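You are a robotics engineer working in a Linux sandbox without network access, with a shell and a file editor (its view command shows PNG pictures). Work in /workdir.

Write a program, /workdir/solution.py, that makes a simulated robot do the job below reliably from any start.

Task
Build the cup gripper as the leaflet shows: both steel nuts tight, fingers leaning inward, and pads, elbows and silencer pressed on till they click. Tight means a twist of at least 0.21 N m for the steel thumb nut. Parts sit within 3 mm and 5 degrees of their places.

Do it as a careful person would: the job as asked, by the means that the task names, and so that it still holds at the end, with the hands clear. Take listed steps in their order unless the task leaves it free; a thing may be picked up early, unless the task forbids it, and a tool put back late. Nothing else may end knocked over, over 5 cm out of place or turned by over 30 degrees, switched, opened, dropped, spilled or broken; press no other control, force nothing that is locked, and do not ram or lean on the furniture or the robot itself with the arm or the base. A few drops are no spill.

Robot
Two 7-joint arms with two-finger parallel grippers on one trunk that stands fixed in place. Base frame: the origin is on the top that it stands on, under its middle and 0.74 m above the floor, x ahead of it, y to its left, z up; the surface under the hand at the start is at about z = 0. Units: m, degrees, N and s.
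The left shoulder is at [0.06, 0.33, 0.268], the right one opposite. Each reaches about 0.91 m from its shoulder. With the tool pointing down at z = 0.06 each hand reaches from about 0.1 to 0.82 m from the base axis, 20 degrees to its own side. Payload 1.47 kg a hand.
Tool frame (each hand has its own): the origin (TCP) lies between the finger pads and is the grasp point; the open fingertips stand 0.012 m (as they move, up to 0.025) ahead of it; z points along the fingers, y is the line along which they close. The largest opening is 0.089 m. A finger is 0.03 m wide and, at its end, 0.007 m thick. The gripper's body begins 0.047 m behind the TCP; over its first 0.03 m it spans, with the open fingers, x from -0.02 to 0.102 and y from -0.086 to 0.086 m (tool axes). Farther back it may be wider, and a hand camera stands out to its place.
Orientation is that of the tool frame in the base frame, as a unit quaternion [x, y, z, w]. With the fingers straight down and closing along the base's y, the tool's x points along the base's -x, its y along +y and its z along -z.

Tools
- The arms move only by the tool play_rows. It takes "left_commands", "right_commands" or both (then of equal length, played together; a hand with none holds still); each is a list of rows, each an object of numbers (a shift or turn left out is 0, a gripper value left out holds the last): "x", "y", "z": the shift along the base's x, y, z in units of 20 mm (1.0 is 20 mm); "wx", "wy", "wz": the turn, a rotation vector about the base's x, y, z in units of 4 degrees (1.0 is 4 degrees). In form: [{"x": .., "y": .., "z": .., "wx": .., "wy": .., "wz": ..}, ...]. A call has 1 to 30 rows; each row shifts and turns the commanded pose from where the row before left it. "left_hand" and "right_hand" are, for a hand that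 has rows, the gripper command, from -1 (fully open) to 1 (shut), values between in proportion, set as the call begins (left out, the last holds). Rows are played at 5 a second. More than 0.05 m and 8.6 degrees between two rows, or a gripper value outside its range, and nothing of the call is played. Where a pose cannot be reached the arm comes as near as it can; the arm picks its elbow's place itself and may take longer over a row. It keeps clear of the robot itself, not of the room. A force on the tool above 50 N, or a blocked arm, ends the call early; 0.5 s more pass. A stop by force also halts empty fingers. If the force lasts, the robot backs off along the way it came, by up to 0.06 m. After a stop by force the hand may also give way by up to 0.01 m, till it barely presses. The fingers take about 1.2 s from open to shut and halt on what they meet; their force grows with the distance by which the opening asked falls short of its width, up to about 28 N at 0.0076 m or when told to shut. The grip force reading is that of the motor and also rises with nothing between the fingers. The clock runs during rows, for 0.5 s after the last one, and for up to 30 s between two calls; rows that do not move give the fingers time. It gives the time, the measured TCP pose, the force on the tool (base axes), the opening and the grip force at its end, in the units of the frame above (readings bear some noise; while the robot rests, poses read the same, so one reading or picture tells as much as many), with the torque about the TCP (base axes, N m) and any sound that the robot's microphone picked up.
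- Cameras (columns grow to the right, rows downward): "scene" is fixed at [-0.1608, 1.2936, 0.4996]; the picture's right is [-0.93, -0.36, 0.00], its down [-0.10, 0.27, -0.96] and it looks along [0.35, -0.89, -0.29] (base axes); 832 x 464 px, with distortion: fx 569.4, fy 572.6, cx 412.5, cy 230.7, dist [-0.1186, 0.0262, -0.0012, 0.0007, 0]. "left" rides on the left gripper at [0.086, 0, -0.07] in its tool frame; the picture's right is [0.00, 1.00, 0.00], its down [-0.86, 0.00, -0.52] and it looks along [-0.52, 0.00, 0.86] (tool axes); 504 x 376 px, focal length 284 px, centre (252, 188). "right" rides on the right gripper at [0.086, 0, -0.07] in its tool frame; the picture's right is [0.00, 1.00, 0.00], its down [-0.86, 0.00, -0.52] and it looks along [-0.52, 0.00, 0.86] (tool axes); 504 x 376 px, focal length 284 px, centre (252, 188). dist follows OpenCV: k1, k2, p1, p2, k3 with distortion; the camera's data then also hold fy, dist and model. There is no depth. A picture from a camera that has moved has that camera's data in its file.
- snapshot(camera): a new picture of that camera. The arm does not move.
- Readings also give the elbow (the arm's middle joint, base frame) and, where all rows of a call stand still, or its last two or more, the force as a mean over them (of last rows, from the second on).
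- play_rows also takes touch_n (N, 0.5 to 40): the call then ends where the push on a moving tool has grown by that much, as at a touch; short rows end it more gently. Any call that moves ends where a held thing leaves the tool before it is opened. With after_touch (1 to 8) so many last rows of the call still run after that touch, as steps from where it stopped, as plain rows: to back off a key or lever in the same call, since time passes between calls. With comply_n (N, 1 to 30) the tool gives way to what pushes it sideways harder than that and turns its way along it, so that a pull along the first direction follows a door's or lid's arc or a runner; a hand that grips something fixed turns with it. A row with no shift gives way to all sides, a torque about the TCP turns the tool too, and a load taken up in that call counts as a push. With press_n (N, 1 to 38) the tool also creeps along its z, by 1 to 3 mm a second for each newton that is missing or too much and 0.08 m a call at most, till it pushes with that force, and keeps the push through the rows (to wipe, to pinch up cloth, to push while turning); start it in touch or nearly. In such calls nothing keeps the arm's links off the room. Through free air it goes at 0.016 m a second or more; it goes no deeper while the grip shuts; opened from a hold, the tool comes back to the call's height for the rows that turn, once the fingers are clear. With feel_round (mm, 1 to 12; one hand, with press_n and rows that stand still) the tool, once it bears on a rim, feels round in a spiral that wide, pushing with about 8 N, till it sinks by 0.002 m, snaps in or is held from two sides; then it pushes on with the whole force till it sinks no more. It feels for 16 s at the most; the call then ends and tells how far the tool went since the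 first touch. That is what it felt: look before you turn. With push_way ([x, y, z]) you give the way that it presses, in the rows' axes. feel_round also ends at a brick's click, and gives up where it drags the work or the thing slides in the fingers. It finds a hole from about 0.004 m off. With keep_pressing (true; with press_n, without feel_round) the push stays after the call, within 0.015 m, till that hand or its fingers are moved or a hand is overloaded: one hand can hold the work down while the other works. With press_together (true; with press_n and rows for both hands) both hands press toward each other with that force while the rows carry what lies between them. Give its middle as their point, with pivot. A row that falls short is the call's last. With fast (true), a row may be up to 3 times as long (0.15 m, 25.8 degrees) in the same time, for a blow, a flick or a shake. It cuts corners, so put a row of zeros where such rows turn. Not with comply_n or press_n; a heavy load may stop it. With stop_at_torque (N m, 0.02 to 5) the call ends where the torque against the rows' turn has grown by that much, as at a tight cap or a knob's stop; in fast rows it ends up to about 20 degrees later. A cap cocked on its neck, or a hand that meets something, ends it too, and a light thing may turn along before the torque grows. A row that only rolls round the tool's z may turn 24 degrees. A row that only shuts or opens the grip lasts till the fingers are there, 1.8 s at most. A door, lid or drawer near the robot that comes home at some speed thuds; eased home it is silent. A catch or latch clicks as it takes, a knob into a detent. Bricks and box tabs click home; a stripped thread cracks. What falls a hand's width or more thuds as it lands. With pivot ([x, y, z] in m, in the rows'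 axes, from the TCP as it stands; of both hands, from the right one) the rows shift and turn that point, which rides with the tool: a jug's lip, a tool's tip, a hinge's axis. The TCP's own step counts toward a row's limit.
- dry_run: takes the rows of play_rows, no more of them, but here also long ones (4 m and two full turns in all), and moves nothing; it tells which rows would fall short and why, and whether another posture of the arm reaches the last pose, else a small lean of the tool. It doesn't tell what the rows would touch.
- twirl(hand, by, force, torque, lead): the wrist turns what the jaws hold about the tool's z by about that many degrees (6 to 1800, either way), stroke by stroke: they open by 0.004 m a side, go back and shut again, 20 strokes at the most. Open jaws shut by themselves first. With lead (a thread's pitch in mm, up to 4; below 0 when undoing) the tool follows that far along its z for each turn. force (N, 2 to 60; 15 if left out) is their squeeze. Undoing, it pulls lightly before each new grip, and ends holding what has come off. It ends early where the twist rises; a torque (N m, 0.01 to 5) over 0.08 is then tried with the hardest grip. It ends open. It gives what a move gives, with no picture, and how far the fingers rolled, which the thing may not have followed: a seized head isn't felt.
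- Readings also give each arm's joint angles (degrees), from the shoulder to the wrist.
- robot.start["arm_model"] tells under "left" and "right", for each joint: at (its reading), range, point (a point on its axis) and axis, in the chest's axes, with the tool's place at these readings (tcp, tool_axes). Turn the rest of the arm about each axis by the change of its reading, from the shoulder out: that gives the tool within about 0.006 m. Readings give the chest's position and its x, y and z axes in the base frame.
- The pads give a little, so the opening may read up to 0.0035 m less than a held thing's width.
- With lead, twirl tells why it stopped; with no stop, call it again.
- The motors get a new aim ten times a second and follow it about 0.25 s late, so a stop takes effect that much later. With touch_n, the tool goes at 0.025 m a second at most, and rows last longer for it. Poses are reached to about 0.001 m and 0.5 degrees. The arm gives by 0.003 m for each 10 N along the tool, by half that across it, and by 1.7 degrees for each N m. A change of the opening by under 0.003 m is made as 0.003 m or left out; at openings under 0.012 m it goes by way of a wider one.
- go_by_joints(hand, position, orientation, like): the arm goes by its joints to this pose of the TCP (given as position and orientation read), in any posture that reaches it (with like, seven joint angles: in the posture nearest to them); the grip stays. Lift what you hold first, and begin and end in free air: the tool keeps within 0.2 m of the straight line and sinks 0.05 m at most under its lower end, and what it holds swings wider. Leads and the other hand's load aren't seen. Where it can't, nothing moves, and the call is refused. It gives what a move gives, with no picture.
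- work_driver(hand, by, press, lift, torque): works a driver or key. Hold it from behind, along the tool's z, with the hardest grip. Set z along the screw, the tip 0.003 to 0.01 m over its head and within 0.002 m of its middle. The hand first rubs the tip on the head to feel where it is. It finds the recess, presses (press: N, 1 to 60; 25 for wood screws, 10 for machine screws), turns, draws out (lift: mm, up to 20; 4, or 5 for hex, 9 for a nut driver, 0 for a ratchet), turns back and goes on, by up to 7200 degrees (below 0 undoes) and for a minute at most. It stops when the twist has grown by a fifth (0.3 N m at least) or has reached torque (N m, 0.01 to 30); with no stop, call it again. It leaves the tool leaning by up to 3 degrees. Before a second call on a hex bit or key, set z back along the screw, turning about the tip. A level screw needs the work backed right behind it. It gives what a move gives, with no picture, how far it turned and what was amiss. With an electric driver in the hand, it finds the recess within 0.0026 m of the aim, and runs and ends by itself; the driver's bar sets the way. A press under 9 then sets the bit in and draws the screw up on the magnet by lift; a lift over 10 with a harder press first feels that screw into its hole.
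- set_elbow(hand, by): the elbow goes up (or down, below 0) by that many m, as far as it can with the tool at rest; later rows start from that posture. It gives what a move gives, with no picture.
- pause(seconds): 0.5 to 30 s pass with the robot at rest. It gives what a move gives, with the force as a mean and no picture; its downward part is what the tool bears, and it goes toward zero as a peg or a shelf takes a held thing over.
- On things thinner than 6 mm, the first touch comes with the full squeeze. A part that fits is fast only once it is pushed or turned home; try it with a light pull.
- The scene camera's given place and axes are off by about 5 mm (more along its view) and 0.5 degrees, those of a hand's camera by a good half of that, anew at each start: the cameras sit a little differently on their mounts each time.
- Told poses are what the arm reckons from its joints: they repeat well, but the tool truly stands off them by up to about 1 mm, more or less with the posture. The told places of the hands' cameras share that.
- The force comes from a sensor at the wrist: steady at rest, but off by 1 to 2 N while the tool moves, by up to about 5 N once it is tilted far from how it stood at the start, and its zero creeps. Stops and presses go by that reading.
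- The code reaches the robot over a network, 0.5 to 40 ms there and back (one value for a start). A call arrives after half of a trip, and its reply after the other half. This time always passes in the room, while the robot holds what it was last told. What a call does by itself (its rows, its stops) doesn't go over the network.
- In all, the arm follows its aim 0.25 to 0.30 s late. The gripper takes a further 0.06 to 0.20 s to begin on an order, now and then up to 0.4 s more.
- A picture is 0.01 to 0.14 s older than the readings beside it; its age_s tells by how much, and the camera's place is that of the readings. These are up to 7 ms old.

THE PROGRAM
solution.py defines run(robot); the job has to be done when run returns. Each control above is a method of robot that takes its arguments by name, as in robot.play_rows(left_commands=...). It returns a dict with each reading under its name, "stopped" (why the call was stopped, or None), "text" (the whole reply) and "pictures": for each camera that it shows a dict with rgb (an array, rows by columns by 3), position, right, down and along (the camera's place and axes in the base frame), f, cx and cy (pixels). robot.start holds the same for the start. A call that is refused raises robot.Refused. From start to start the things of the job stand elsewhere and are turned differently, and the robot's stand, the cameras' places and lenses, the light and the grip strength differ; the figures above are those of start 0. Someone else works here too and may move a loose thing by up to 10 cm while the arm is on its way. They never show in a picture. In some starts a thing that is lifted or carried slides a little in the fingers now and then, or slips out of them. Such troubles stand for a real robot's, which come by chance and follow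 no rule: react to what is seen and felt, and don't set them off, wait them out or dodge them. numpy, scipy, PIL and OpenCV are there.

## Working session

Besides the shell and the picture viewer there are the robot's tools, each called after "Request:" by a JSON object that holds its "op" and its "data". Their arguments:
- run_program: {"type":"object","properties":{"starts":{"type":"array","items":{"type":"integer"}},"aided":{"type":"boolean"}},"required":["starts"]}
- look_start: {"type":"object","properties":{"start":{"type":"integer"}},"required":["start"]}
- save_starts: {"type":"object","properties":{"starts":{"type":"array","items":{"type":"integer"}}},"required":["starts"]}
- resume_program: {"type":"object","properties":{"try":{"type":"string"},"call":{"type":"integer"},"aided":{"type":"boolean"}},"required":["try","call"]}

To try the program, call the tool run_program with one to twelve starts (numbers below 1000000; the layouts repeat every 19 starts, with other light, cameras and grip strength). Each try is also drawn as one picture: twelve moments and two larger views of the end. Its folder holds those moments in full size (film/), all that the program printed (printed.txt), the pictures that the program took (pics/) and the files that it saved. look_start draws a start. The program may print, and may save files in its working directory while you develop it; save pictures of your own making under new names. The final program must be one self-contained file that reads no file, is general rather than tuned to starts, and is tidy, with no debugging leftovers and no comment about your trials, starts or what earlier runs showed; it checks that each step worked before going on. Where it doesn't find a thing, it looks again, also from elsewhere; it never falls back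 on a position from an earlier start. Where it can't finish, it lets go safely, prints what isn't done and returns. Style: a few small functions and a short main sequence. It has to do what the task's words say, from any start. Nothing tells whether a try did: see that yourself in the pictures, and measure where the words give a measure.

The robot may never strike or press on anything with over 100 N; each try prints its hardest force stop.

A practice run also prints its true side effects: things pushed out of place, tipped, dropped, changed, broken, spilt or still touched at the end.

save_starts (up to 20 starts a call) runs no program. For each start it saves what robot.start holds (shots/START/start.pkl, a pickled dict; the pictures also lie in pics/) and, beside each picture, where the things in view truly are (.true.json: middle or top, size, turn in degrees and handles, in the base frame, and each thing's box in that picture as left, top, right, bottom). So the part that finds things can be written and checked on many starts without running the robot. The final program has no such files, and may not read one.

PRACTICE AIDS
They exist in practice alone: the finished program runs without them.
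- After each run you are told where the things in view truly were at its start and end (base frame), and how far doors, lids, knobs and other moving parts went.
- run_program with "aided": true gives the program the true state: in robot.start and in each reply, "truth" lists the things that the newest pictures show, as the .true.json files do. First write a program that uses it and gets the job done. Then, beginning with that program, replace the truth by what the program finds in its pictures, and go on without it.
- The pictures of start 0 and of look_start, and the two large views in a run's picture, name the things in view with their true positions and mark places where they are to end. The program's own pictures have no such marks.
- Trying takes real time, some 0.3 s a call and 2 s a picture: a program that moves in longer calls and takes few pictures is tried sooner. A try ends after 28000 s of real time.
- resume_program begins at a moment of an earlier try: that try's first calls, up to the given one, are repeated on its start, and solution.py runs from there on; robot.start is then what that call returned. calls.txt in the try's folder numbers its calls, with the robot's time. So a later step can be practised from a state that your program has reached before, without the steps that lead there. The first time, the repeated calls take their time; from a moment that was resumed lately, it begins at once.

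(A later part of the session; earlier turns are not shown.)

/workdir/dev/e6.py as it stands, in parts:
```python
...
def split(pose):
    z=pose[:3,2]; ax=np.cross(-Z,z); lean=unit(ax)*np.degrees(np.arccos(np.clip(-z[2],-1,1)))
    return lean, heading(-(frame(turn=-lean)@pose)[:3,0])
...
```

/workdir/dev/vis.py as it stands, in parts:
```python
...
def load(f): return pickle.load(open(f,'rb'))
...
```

View /workdir/m1.png

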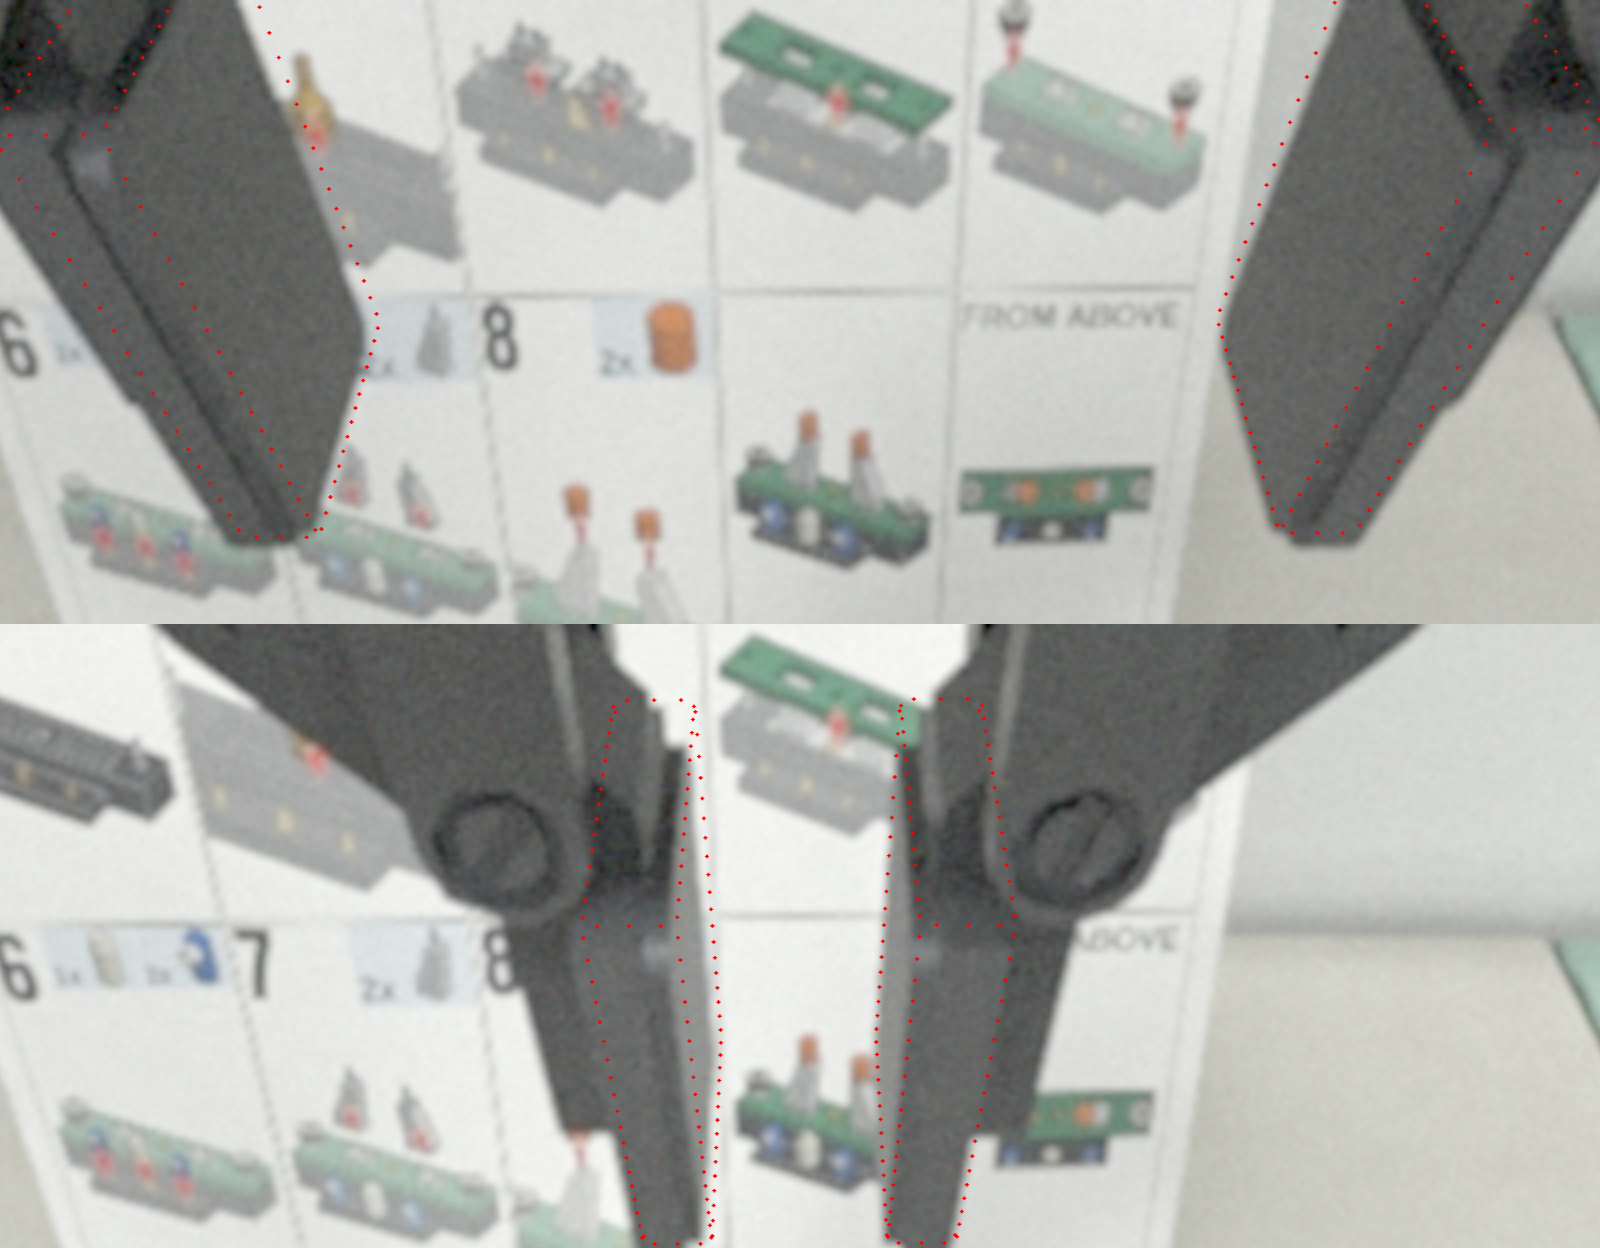

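```bash
cd /workdir && ls -la . src dev runs && cat src/a_geometry.py && cat dev/e6.py
```

```text
.:
total 5240
drwxr-xr-x  8 agent agent    4096 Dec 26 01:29 .
drwxr-xr-x 22 root  root     4096 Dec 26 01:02 ..
drwxr-xr-x  2 agent agent    4096 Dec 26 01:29 dev
-rw-r--r--  1 agent agent 1958361 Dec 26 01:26 m1.png
-rw-r--r--  1 agent agent 1636416 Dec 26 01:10 m2.png
-rw-r--r--  1 agent agent 1718736 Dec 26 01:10 m3.png
drwxr-xr-x  2 agent agent    4096 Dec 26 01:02 pics
drwxr-xr-x  8 agent agent    4096 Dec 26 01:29 runs
drwxr-xr-x 21 agent agent    4096 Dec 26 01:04 shots
-rw-r--r--  1 agent agent    8129 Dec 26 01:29 solution.py
drwxr-xr-x  2 agent agent    4096 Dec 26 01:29 src
drwxr-xr-x  3 agent agent    4096 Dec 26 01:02 start0

dev:
total 76
drwxr-xr-x 2 agent agent 4096 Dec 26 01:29 .
drwxr-xr-x 8 agent agent 4096 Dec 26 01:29 ..
-rw-r--r-- 1 agent agent  256 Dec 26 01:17 cam3r.npy
-rw-r--r-- 1 agent agent  842 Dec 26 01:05 e1.py
-rw-r--r-- 1 agent agent 1912 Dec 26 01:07 e2.py
-rw-r--r-- 1 agent agent 1909 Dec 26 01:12 e3.py
-rw-r--r-- 1 agent agent 3121 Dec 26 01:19 e4.py
-rw-r--r-- 1 agent agent 1952 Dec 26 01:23 e5.py
-rw-r--r-- 1 agent agent 2341 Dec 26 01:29 e6.py
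-rw-r--r-- 1 agent agent 2334 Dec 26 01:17 fit2.py
-rw-r--r-- 1 agent agent  976 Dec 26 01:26 fit3.py
-rw-r--r-- 1 agent agent  980 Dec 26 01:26 fit4.py
-rw-r--r-- 1 agent agent  642 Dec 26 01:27 fit5.py
-rw-r--r-- 1 agent agent 1798 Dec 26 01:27 fit6.py
-rw-r--r-- 1 agent agent 7814 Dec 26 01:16 fitdims.py
-rw-r--r-- 1 agent agent 3488 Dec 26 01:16 shape0.py
-rw-r--r-- 1 agent agent 1589 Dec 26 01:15 vis.py
-rw-r--r-- 1 agent agent 1676 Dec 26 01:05 xlib.py

runs:
total 32
drwxr-xr-x 8 agent agent 4096 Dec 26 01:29 .
drwxr-xr-x 8 agent agent 4096 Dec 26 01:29 ..
drwxr-xr-x 4 agent agent 4096 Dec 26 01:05 002_start0
drwxr-xr-x 4 agent agent 4096 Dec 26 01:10 003_start3
drwxr-xr-x 4 agent agent 4096 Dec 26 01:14 004_start3
drwxr-xr-x 4 agent agent 4096 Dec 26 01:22 005_start3
drwxr-xr-x 4 agent agent 4096 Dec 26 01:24 006_start3
drwxr-xr-x 4 agent agent 4096 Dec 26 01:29 007_start2

src:
total 16
drwxr-xr-x 2 agent agent 4096 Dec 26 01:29 .
drwxr-xr-x 8 agent agent 4096 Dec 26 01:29 ..
-rw-r--r-- 1 agent agent 5788 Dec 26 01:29 a_geometry.py
"""Builds the cup gripper with two arms, guided by the hand cameras and the wrist force."""
import itertools
import re

import cv2
import numpy as np
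from scipy.spatial import ConvexHull
from scipy.spatial.transform import Rotation

MM = 0.001
X, Y, Z = np.eye(3)


class Trouble(Exception):
    """A step did not work out."""


# ---------------------------------------------------------------- geometry

def unit(v):
    return v / (np.linalg.norm(v, axis=-1, keepdims=True) + 1e-12)


def frame(position=(0, 0, 0), turn=(0, 0, 0)):
    """A 4x4 pose from a position and a rotation vector in degrees."""
    pose = np.eye(4)
    pose[:3, :3] = cv2.Rodrigues(np.radians(np.array(turn, float)))[0]
    pose[:3, 3] = position
    return pose


def spin(degrees, axis=Z):
    return frame(turn=degrees * np.asarray(axis))


def shifted(pose, shift):
    return frame(shift) @ pose


def apply(pose, points):
    return np.asarray(points) @ pose[:3, :3].T + pose[:3, 3]


def turn_between(a, b):
    """The rotation vector (degrees, base axes) that takes pose a to pose b."""
    return Rotation.from_matrix(b[:3, :3] @ a[:3, :3].T).as_rotvec(degrees=True)


def heading(v):
    return np.degrees(np.arctan2(v[1], v[0]))


def wrap(degrees):
    return (degrees + 180) % 360 - 180


inv = np.linalg.inv
DOWN = spin(180, Y)


class Shape:
    """A union of convex solids with the edges that show in pictures; drawn in mm, kept in m."""

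    def __init__(self, step=2.0):
        self.step = step
        self.solids = []                  # half spaces, one array per solid
        self.corners = []
        self.edges = np.zeros((0, 6))     # point, tangent
        self.rings = np.zeros((0, 8))     # centre, axis, radius, slope of round faces

    def solid(self, points):
        hull = ConvexHull(np.asarray(points, float) * MM)
        self.solids.append(np.unique(hull.equations.round(7), axis=0))
        self.corners.append(hull.points[hull.vertices])
        return self

    def shares(self, length):
        count = max(1, round(length / self.step))
        return (np.arange(count)[:, None] + 0.5) / count

    def line(self, *points):
        for a, b in itertools.pairwise(np.array(points, float)):
            along = a + self.shares(np.linalg.norm(b - a)) * (b - a)
            self.edges = np.r_[self.edges, np.c_[along * MM, np.tile(unit(b - a), (len(along), 1))]]
        return self

    def rectangle(self, x0, x1, y0, y1, z):
        return self.line((x0, y0, z), (x1, y0, z), (x1, y1, z), (x0, y1, z), (x0, y0, z))

    def prism(self, outline, half):
        """An outline in x and z, drawn out to both sides along y."""
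        near, far = ([(x, y, z) for x, z in outline] for y in (-half, half))
        for a, b in zip(near, far):
            self.line(a, b)
        return self.line(*near, near[0]).line(*far, far[0]).solid(near + far)

    def box(self, x0, x1, half, z0, z1):
        return self.prism([(x0, z0), (x1, z0), (x1, z1), (x0, z1)], half)

    def circle(self, centre, radius, axis=Z):
        spokes = spokes_round(axis, max(8, round(2 * np.pi * radius / self.step)))
        self.edges = np.r_[self.edges, np.c_[(centre + radius * spokes) * MM, np.cross(axis, spokes)]]
        return self

    def turned(self, profile, rims, foot=(0, 0, 0), axis=Z):
        """A round body from (radius, height) pairs; rims lists those that are sharp edges."""
        for (r0, h0), (r1, h1) in itertools.pairwise(profile):
            if h1 > h0:
                self.solid(np.concatenate([foot + h * axis + r * spokes_round(axis, 14)
                                           for r, h in ((r0, h0), (r1, h1))]))
                for t in self.shares(np.hypot(r1 - r0, h1 - h0))[:, 0]:
                    centre, radius = foot + (h0 + t * (h1 - h0)) * axis, r0 + t * (r1 - r0)
                    self.rings = np.r_[self.rings, [[*centre * MM, *axis, radius * MM, (r1 - r0) / (h1 - h0)]]]
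        for radius, height in (profile[i] for i in rims):
            self.circle(foot + height * axis, radius, axis)
        return self

    def contour(self, eye):
        """Points and tangents of the edges and outlines that can be seen from eye."""
        centre, axis, radius, slope = np.split(self.rings, [3, 6, 7], axis=1)
        height = ((eye - centre) * axis).sum(1, keepdims=True)
        side = eye - centre - height * axis
        cos = (radius + slope * height) / (np.linalg.norm(side, axis=1, keepdims=True) + 1e-9)
        found = [self.edges]
        for sin in np.sqrt(np.maximum(1 - cos ** 2, 0)) * np.array([1, -1])[:, None, None]:
            spoke = cos * unit(side) + sin * np.cross(axis, unit(side))
            found.append(np.c_[centre + radius * spoke, unit(axis + slope * spoke)][abs(cos[:, 0]) < 0.97])
        found = np.concatenate(found)
        found = found[~self.hides(eye, found[:, :3])]
        return found[:, :3], found[:, 3:]

    def hides(self, eye, points, grow=-0.25 * MM):
        """Which points lie behind or inside the shape, seen from eye."""
        hidden = np.zeros(len(points), bool)
        for planes in self.solids:
            rate = (points - eye) @ planes[:, :3].T + 1e-12
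            cut = (grow - planes[:, :3] @ eye - planes[:, 3]) / rate
            hidden |= np.where(rate < 0, cut, 0).max(1, initial=0) < np.where(rate > 0, cut, 1).min(1, initial=1)
        return hidden

    def distance(self, points):
        """A lower bound of each point's distance from the shape, below zero inside it."""
        return np.min([(points @ planes[:, :3].T + planes[:, 3]).max(1) for planes in self.solids], axis=0)


def spokes_round(axis, count):
    angle = 2 * np.pi * np.arange(count)[:, None] / count
    first = unit(np.cross(Y, axis))
    return np.cos(angle) * first + np.sin(angle) * np.cross(axis, first)
import pickle
def split(pose):
    z=pose[:3,2]; ax=np.cross(-Z,z); lean=unit(ax)*np.degrees(np.arccos(np.clip(-z[2],-1,1)))
    return lean, heading(-(frame(turn=-lean)@pose)[:3,0])
class Arm:
    def __init__(s,robot,side):
        s.robot=robot; s.side=side; s.state=robot.start; s.base=np.array([0.06,0.33 if side=='left' else -0.33,0]); s.inward=-np.sign(s.base[1])
    @property
    def pose(s): return frame(s.state[s.side+'_position'],Rotation.from_quat(s.state[s.side+'_orientation']).as_rotvec(degrees=True))
    def polar(s,pose):
        d=pose[:3,3]-s.base; lean,yaw=split(pose)
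        return np.array([np.hypot(*d[:2]),heading(d),d[2],wrap(yaw-heading(d)+180),*lean[:2]])
    def unpolar(s,r,a,z,tw,lx=0,ly=0):
        return frame(s.base+apply(spin(a),[r,0,z]),(lx,ly,0))@spin(tw+a-180)@DOWN
    def rows(s,poses,step=0.04,turn=8):
        out=[]
        for a,b in itertools.pairwise([s.pose,*poses]):
            d,w=b[:3,3]-a[:3,3],turn_between(a,b); n=int(max(np.linalg.norm(d)/step,np.linalg.norm(w)/turn))+1
            out+=[dict(zip(('x','y','z','wx','wy','wz'),map(float,[*d/0.02/n,*w/4/n])))]*n
        return out
    def go(s,goal):
        a,b=s.polar(s.pose),s.polar(goal); n=int(max(abs(b[1]-a[1])/15,abs(b[3]-a[3])/30))+1
        rows=s.rows([s.unpolar(*(a+(b-a)*k/n)) for k in range(1,n+1)])+[{}]
        for i in range(0,len(rows),30): s.state=s.robot.play_rows(**{s.side+'_commands':rows[i:i+30]})
        e=np.linalg.norm(s.pose[:3,3]-goal[:3,3]); print(s.side,np.round(b,2),s.state[s.side+'_joint angles'],'SHORT '+s.state['text'][-250:] if e>0.003 or np.linalg.norm(turn_between(s.pose,goal))>1 else '')
def run(robot):
    arms=[Arm(robot,'left'),Arm(robot,'right')]; out=[]
    def park(A): A.go(A.unpolar(0.36,-50*A.inward,0.34,0))
    for A in arms:
        A.go(shifted(A.pose,[0,0,0.34-A.pose[2,3]])); park(A)
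    for A in arms:
        for r,a,tw in [(0.40,-50,0),(0.40,-18,0),(0.40,14,0),(0.42,44,0),(0.42,72,0),(0.36,70,140),(0.34,38,140),(0.34,5,140),(0.34,-30,140)]:
            A.go(A.unpolar(r,a*A.inward,0.31,tw*A.inward)@spin(15,Y))
            rep=robot.snapshot(camera=A.side); A.state=rep
            out.append(dict(side=A.side,tool=A.pose,opening=rep[A.side+'_opening'],pic=rep['pictures'][A.side],truth=rep.get('truth')))
        park(A)
    pickle.dump(out,open('survey.pkl','wb'))
```

```bash
cd /workdir && cat dev/vis.py dev/shape0.py dev/fitdims.py
```

```text
import pickle,cv2,numpy as np
def load(f): return pickle.load(open(f,'rb'))
def proj(pic,P):
    d=np.asarray(P)-pic['position']; z=d@pic['along']
    return np.stack([pic['cx']+pic['f']*(d@pic['right'])/z,pic['cy']+pic['f']*(d@pic['down'])/z],-1)
def crop(pic,P,half=60,out=360,gam=0.8):
    u,v=proj(pic,P); 
    a=cv2.getRectSubPix(np.ascontiguousarray(pic['rgb'][:,:,::-1]),(2*half,2*half),(float(u),float(v)))[::-1,::-1]
    a=cv2.resize(a,(out,out),interpolation=cv2.INTER_CUBIC)
    return (255*(a/255.)**gam).astype('uint8')
def grid(ims,n):
    ims=list(ims)
    while len(ims)%n: ims.append(np.zeros_like(ims[0]))
    return np.vstack([np.hstack(ims[i:i+n]) for i in range(0,len(ims),n)])
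def rect(pic,O,U,V,ur,vr,res=0.0003,gam=0.55,step=0.01):
    us=np.arange(ur[0],ur[1],res); vs=np.arange(vr[0],vr[1],res)
    P=np.asarray(O)+us[None,:,None]*np.asarray(U)+vs[:,None,None]*np.asarray(V)
    uv=proj(pic,P).astype('float32')
    a=cv2.remap(np.ascontiguousarray(pic['rgb'][:,:,::-1]),uv[...,0],uv[...,1],cv2.INTER_CUBIC)
    a=(255*(a/255.)**gam).astype('uint8'); b=a.copy()
    for u in np.arange(np.ceil(ur[0]/step)*step,ur[1],step):
        i=int(round((u-ur[0])/res)); cv2.line(b,(i,0),(i,len(vs)),(0,0,255),1)
        if round(u/step)%2==0: cv2.putText(a,f'{u*1000:.0f}',(i+1,10),0,0.35,(0,0,200),1)
    for v in np.arange(np.ceil(vr[0]/step)*step,vr[1],step):
        i=int(round((v-vr[0])/res)); cv2.line(b,(0,i),(len(us),i),(0,0,255),1)
        if round(v/step)%2==0: cv2.putText(a,f'{v*1000:.0f}',(0,i-1),0,0.35,(0,0,200),1)
    return cv2.addWeighted(a,0.8,b,0.2,0)
import numpy as np, cv2
from scipy.spatial import ConvexHull
from scipy.spatial.transform import Rotation
MM=0.001
X,Y,Z=np.eye(3)
def unit(v): return v/np.linalg.norm(v,axis=-1,keepdims=True)
def frame(position=(0,0,0),turn=(0,0,0)):
    T=np.eye(4); T[:3,:3]=Rotation.from_rotvec(turn,degrees=True).as_matrix(); T[:3,3]=position; return T
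def apply(T,P): return np.asarray(P)@T[:3,:3].T+T[:3,3]
class Shape:
    def __init__(self,step=2.5,solid=True):
        self.step=step; self.solids=[]; self.edges=np.zeros((0,6)); self.rings=np.zeros((0,8)); self.mk=solid
    def solid(self,pts):
        if self.mk:
            eq=ConvexHull(np.asarray(pts)*MM).equations
            self.solids.append(eq[np.unique(eq.round(6),axis=0,return_index=True)[1]])
    def line(self,a,b):
        a,b=np.array(a,float),np.array(b,float); n=max(1,int(np.linalg.norm(b-a)/self.step+0.4321))
        t=(np.arange(n)[:,None]+0.5)/n
        self.edges=np.vstack([self.edges,np.c_[(a+t*(b-a))*MM,np.tile(unit(b-a),(n,1))]]); return self
    def loop(self,pts):
        for a,b in zip(pts,np.roll(pts,1,0)): self.line(a,b)
        return self
    def prism(self,outline,half,skip=()):
        near,far=([(x,y,z) for x,z in outline] for y in (-half,half))
        self.solid(near+far)
        for i in range(len(near)):
            if ('s',i) not in skip: self.line(near[i],near[i-1]); self.line(far[i],far[i-1])
            if ('c',i) not in skip: self.line(near[i],far[i])
        return self
    def box(self,x0,x1,half,z0,z1): return self.prism([(x0,z0),(x1,z0),(x1,z1),(x0,z1)],half)
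    def ring(self,centre,r,axis,n):
        a=2*np.pi*np.arange(n)[:,None]/n; u=unit(np.cross(axis,Y+0.01*X)); v=np.cross(axis,u)
        return np.asarray(centre)+r*(np.cos(a)*u+np.sin(a)*v), np.cos(a)*v-np.sin(a)*u
    def circle(self,centre,r,axis=Z):
        P,t=self.ring(centre,r,axis,max(8,int(6.2831*r/self.step)))
        self.edges=np.vstack([self.edges,np.c_[P*MM,t]]); return self
    def turned(self,profile,rims,base=(0,0,0),axis=Z):
        base=np.array(base,float)
        for (r0,h0),(r1,h1) in zip(profile,profile[1:]):
            if abs(h1-h0)<0.2: continue
            self.solid(np.vstack([self.ring(base+h*axis,r,axis,14)[0] for r,h in ((r0,h0),(r1,h1))]))
            n=max(1,int(np.hypot(r1-r0,h1-h0)/self.step+0.4321))
            for t in (np.arange(n)+0.5)/n:
                self.rings=np.vstack([self.rings,[*((base+(h0+t*(h1-h0))*axis)*MM),*axis,(r0+t*(r1-r0))*MM,(r1-r0)/(h1-h0)]])
        for i in rims: self.circle(base+profile[i][1]*axis,profile[i][0],axis)
        return self
    def contour(self,eye):
        c,a,r,k=self.rings[:,:3],self.rings[:,3:6],self.rings[:,6:7],self.rings[:,7:]
        d=eye-c; h=(d*a).sum(1,keepdims=True); side=d-h*a; far=np.linalg.norm(side,axis=1,keepdims=True)+1e-9
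        cos=(r+k*h)/far; sin=np.sqrt(np.maximum(1-cos**2,0)); u=side/far; v=np.cross(a,u)
        rad=np.vstack([cos*u+sin*v,cos*u-sin*v]); two=lambda q:np.vstack([q,q])
        P=np.vstack([self.edges[:,:3],two(c)+two(r)*rad]); T=np.vstack([self.edges[:,3:],unit(two(a)+two(k)*rad)])
        return P,T,np.r_[np.ones(len(self.edges),bool),two(abs(cos)<0.97)[:,0]]
    def hides(self,eye,P,shrink=0.00025):
        out=np.zeros(len(P),bool)
        for eq in self.solids:
            e=eq[:,:3]@eye+eq[:,3]+shrink; dn=(P-eye)@eq[:,:3].T; dn[dn==0]=1e-12
            t=-e/dn
            out|=np.where(dn<0,t,0).max(1).clip(0)<np.where(dn>0,t,1).min(1).clip(None,1)
        return out
import sys; sys.path.insert(0,'/workdir/dev')
from shape0 import *
from vis import load,grid
from scipy.ndimage import map_coordinates
def housing(d,s):
    S=Shape(4,s); L,W,H=d['L'],d['W'],d['H']
    S.box(-W,W,L,0,H); S.box(-d['ledge'],-W,d['lw'],0,d['lh'])
    S.loop([(-d['pw'],-d['pl'],H),(d['pw'],-d['pl'],H),(d['pw'],d['pl'],H),(-d['pw'],d['pl'],H)])
    for y in (-1,1):
        S.turned([(d['sr'],H+d['s0']),(d['sr'],d['sh']-1),(d['sr']-1,d['sh'])],[0,2],(0,y*d['sy'],0))
        S.turned([(d['nr'],d['lh']),(d['nr'],d['nh']-1.5),(d['nt'],d['nh'])],[0,2],(-d['nx'],y*d['ny'],0))
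    S.turned([(d['mr'],d['lh']),(d['mr'],d['mh']-1.5),(d['mt'],d['mh'])],[0,2],(-d['nx'],0,0))
    return S
def cover(d,s):
    S=Shape(4,s); H=d['H']; S.box(-d['W'],d['W'],d['L'],0,H); S.circle((0,0,H),d['cr'])
    for y in (-1,1):
        S.circle((0,y*d['hy'],H),d['hr']); S.loop([(-d['ww'],y*d['w0'],H),(d['ww'],y*d['w0'],H),(d['ww'],y*d['w1'],H),(-d['ww'],y*d['w1'],H)])
    return S
def jaw(d,s):
    S=Shape(2,s); S.prism([(-d['back'],0),(d['toe'],0),(d['nose'],d['h1']),(-d['back'],d['h1'])],d['w'])
    S.box(-d['bl'],d['bl'],d['bw'],d['h1'],d['h2'])
    for x in (-1,1): S.turned([(d['pr'],d['h2']),(d['pr'],d['h3']-1),(d['pr']-1,d['h3'])],[0,2],(x*d['px'],0,0))
    return S
def finger(d,s):
    S=Shape(2,s); S.box(-d['bl'],d['bl'],d['w'],0,d['h1'])
    S.prism([(-d['bl'],d['h1']),(d['bl'],d['h1']),(d['x1'],d['h2']),(d['x0'],d['h2'])],d['w'],[('s',1),('c',0),('c',1),('s',3),('c',2),('c',3)])
    S.prism([(d['x0'],d['h2']),(d['x1'],d['h2']),(d['x1'],d['h3']),(d['x0'],d['h3'])],d['w'],[('s',1),('c',0),('c',1)])
    S.turned([(d['pr'],d['h3']),(d['pr'],d['h4']-1),(d['pr']-1,d['h4'])],[0,2],(d['px'],0,0))
    return S
def nut(d,s):
    S=Shape(2,s); S.turned([(d['r0'],0),(d['r0'],d['h0']),(d['r'],d['h0']),(d['r'],d['h'])],[0,2,3]); return S.circle((0,0,d['h']),d['hole'])
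def pad(d,s): return Shape(2,s).turned([(d['r'],0),(d['r'],d['h'])],[0,1])
def piston(d,s):
    return Shape(2,s).turned([(d['r'],0),(d['r'],d['h0']),(d['r1'],d['h0']),(d['r2'],d['h1']),(d['r2'],d['h']-1),(d['r2']-1,d['h'])],[0,1,5])
def silencer(d,s):
    return Shape(2,s).turned([(d['r'],0),(d['r'],d['h0']),(d['r1'],d['h'])],[0,2]).circle((0,0,0),d['hole'])
def elbow(d,s):
    S=Shape(1.5,s).turned([(d['r'],0),(d['r'],d['h0']),(d['r1'],d['h']-1),(d['r2'],d['h'])],[0]).circle((0,0,0),d['hole'])
    return S.turned([(d['or'],d['r']-0.5),(d['or'],d['ol'])],[1],(0,0,d['oz']),X)
def prep(pic):
    a=np.sqrt(pic['rgb'].astype('float32')/255); a=cv2.GaussianBlur(a,(0,0),0.7)
    c=np.dstack([a.mean(2),(a[...,0]-a[...,2])*1.5,(a[...,1]-(a[...,0]+a[...,2])/2)*1.5])
    return [cv2.Sobel(c,cv2.CV_32F,*o)/8 for o in ((1,0),(0,1))]
def campose(pic):
    T=np.eye(4); T[:3,:3]=Rotation.from_matrix(np.c_[pic['right'],pic['down'],pic['along']]).as_matrix(); T[:3,3]=pic['position']; return T
def project(pic,P): return P[:,:2]/P[:,2:]*pic['f']+[pic['cx']+OFF,pic['cy']+OFF]
OFF=-0.5
def fit(objs,iters=(6,4,3,2,2,1.5,1.5),camprior=(0.004,0.5),viewprior=(0.0004,0.03),cam0=None):
    """objs: list of dict(build,dims,fixed,T,dof,views)"""
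    names={};x=[];pr=[]
    def add(k,n,p): names[k]=slice(len(x),len(x)+n); x.extend([0.]*n); pr.extend(p)
    add('cam',6,[camprior[0]]*3+[camprior[1]]*3)
    for i,o in enumerate(objs):
        add(('T',i),6,o['dof']); o['keys']=[k for k in o['dims'] if k not in o['fixed']]; add(('d',i),len(o['keys']),[3.]*len(o['keys']))
        for j,v in enumerate(o['views']): add(('v',i,j),6,[viewprior[0]]*3+[viewprior[1]]*3); v['g']=prep(v); v['T']=campose(v)
    x=np.array(x);pr=np.array(pr)
    def dims(x,i): o=objs[i]; return {**o['dims'],**{k:o['dims'][k]+v for k,v in zip(o['keys'],x[names['d',i]])}}
    def objT(x,i):
        t=x[names['T',i]]; T=objs[i]['T'].copy(); T[:3,:3]=frame(turn=t[3:])[:3,:3]@T[:3,:3]; T[:3,3]+=t[:3]; return T
    def pred(x,i,j,S):
        v=objs[i]['views'][j]; c=x[names['cam']]+x[names['v',i,j]]
        M=np.linalg.inv(v['T']@(np.eye(4) if cam0 is None else cam0)@frame(c[:3],c[3:]))@objT(x,i); eye=np.linalg.inv(M)[:3,3]
        P,T,ok=S.contour(eye); uv=project(v,apply(M,P)); t=project(v,apply(M,P+T*1e-4))-uv
        return uv,unit(np.c_[-t[:,1],t[:,0]]+1e-12),ok,eye,P
    for rad in iters:
        H=np.diag(1/pr**2); g=-x/pr**2; tot=[]
        for i,o in enumerate(objs):
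            S=o['build'](dims(x,i),True); Sd=[]
            for k in range(names['d',i].start,names['d',i].stop):
                y=x.copy(); y[k]+=1e-5; Sd.append(o['build'](dims(y,i),False))
            for j,v in enumerate(o['views']):
                uv,n,ok,eye,P=pred(x,i,j,S); ok&=~S.hides(eye,P)&(uv>5).all(1)&(uv<[499,371]).all(1)
                ok&=~((uv[:,1]>240)&(abs(uv[:,0]-252)>100)&(abs(uv[:,0]-252)<140+(uv[:,1]-240)*0.95))
                s=np.arange(-rad-1,rad+1.01,0.5); Q=(uv[:,None]+s[None,:,None]*n[:,None]).astype('float32')
                G=[cv2.remap(a,Q[...,0],Q[...,1],cv2.INTER_CUBIC) for a in v['g']]
                m=np.linalg.norm(G[0]*n[:,None,:1]+G[1]*n[:,None,1:],axis=2)
                pk=(m[:,1:-1]>m[:,:-2])&(m[:,1:-1]>=m[:,2:]); sc=pk*np.sqrt(m[:,1:-1])*np.exp(-0.5*(s[1:-1]/rad)**2)
                b=sc.argmax(1)+1; r=np.arange(len(b)); a0,a1,a2=m[r,b-1],m[r,b],m[r,b+1]
                e=s[b]+0.25*(a0-a2)/(a0-2*a1+a2-1e-9); w=ok*(sc.max(1)>0)*(a1**2/(a1**2+0.012**2))/(1+(e/(rad*0.4))**2)**2/0.7**2
                e=np.where(w>0,e,0)
                cols=[];J=[]
                for key in ('cam',('T',i),('v',i,j),('d',i)):
                    for q,k in enumerate(range(names[key].start,names[key].stop)):
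                        y=x.copy(); h=1e-5 if key==('d',i) else 1e-6; y[k]+=h
                        u2=pred(y,i,j,Sd[q] if key==('d',i) else S)[0]
                        J.append(((u2-uv)*n).sum(1)/h if len(u2)==len(uv) else 0*e); cols.append(k)
                J=np.array(J).T; H[np.ix_(cols,cols)]+=J.T@(J*w[:,None]); g[cols]+=J.T@(w*e); tot.append(np.sqrt((w*e*e).sum()/w.sum()))
                v['uv']=uv[ok]
        x=x+np.linalg.solve(H,g)
    sd=np.sqrt(np.diag(np.linalg.inv(H)))
    c=x[names['cam']]; print('rms',np.round(np.mean(tot),2),'cam',np.round(c[:3]*1000,2),np.round(c[3:],2),'sd',np.round(sd[:3]*1000,2))
    for i,o in enumerate(objs):
        T=objT(x,i); print(o['build'].__name__,np.round(T[:3,3],4),np.round(Rotation.from_matrix(T[:3,:3]).as_euler('xyz',degrees=True),1),{k:round(float(v),1) for k,v in dims(x,i).items()})
        print('   view offs mm',np.round([np.linalg.norm(x[names['v',i,j]][:3])*1000 for j in range(len(o['views']))],1))
    return frame(c[:3],c[3:])
def show(v,out=400):
    uv=v['uv']; c=(uv.min(0)+uv.max(0))/2; h=int((uv.max(0)-uv.min(0)).max()/2+8); f=out/(2*h)
    M=np.array([[-f,0,out/2+f*c[0]],[0,-f,out/2+f*c[1]]]); a=cv2.warpAffine(np.ascontiguousarray(v['rgb'][:,:,::-1]),M,(out,out),flags=cv2.INTER_CUBIC)
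    a=(255*(a/255.)**0.7).astype('uint8')
    for p in uv@M[:,:2].T+M[:,2]: cv2.circle(a,(int(p[0]*16),int(p[1]*16)),14,(0,0,255),-1,cv2.LINE_AA,4)
    return a
FLAT=[0.005,0.005,1e-6,1e-4,1e-4,3]
if __name__=='__main__':
    V=lambda run,n,ks:[load(f'/workdir/runs/{run}_start3/{n}_{k}.pkl')['pic'] for k in ks]
    O=[dict(build=housing,dims=dict(L=113,W=28,H=36,ledge=66,lw=68,lh=14,pw=15.5,pl=70,sr=4,s0=12,sh=64,sy=100,nr=3,nh=26,nt=2,nx=50,ny=48,mr=4.5,mh=26,mt=3.5),fixed=[],T=frame((0.257,0.035,0)),dof=[0.005,0.005,1e-6,1e-4,1e-4,0.3],views=V('004','hous',range(9))),
       dict(build=cover,dims=dict(L=113,W=28,H=12,cr=6,hy=100,hr=4.5,ww=11.5,w0=24,w1=62),fixed=[],T=frame((0.384,0.021,0),(0,0,7)),dof=FLAT,views=V('004','hous',range(9,18)))]
    cam=fit(O,(10,8,6,4,3,2,2,1.5,1.5))
    np.save('/workdir/dev/cam3r.npy',cam)
    cv2.imwrite('/workdir/m1.png',grid([show(O[0]['views'][k],780) for k in (0,1,2)]+[show(O[1]['views'][1],780)],2))
```

View /workdir/start0/pics/000_scene.png

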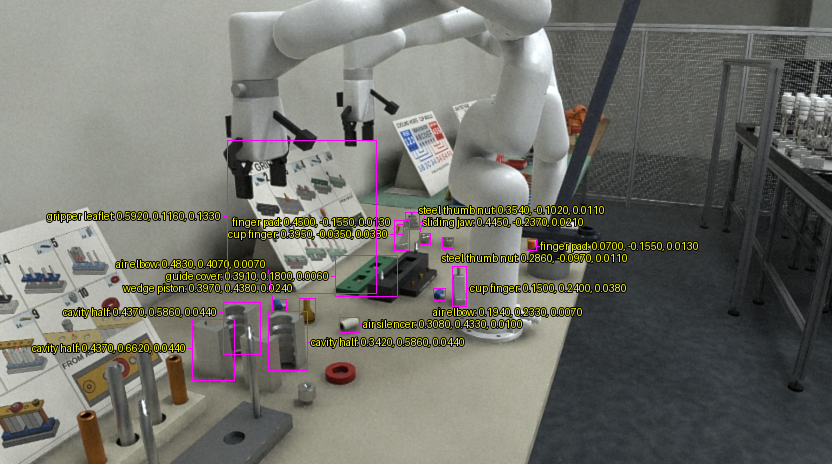

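```bash
cd /workdir && sed -i 's/rep=robot.snapshot(camera=A.side); A.state=rep/rep=robot.snapshot(camera=A.side)/; s/opening=rep\[A.side/opening=A.state[A.side/' dev/e6.py && cat src/a_geometry.py dev/e6.py > solution.py && python - <<'E'
import json,glob
import pickle
for s in range(19):
    d={}
    for f in glob.glob(f'shots/{s}/pics/*.true.json'):
        j=json.load(open(f))
        if s==0 and not d: print(json.dumps(j)[:900])
        for t in (j if isinstance(j,list) else j['things']):
            m=t.get('middle') or t.get('top')
            d[(t['name'],round(m[0],3),round(m[1],3))]=1
    print(s,len(d),' '.join(f"{k[0].split()[-1][:4]}({k[1]:.2f},{k[2]:.2f})" for k in sorted(d) if 'cavity' not in k[0]))
E
```

```text
{"time_s": 0.0, "things": [{"name": "wedge piston", "centre": [0.397, 0.438, 0.024], "size": [0.03, 0.03, 0.048], "yaw": -155.0, "tilt": 0, "foot_top_z": [0.0, 0.048], "box": [299, 298, 315, 325]}, {"name": "cup finger", "centre": [0.395, -0.035, 0.038], "size": [0.033, 0.022, 0.076], "yaw": 47.0, "tilt": 0, "foot_top_z": [0.0, 0.076], "box": [394, 220, 409, 250]}, {"name": "sliding jaw", "centre": [0.445, -0.237, 0.021], "size": [0.063, 0.03, 0.041], "yaw": 122.0, "tilt": 0, "foot_top_z": [0.0, 0.041], "box": [405, 212, 419, 229]}, {"name": "cup finger", "centre": [0.15, 0.24, 0.038], "size": [0.033, 0.022, 0.076], "yaw": 120.0, "tilt": 0, "foot_top_z": [0.0, 0.076], "box": [452, 266, 466, 306]}, {"name": "guide cover", "centre": [0.391, 0.18, 0.006], "size": [0.226, 0.056, 0.012], "yaw": 91.0, "tilt": 0, "foot_top_z": [0.0, 0.012], "box": [335, 255, 397, 296]}, {"name": "finger pad", "Traceback (most recent call last):
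  File "<stdin>", line 10, in <module>
TypeError: 'NoneType' object is not subscriptable
```

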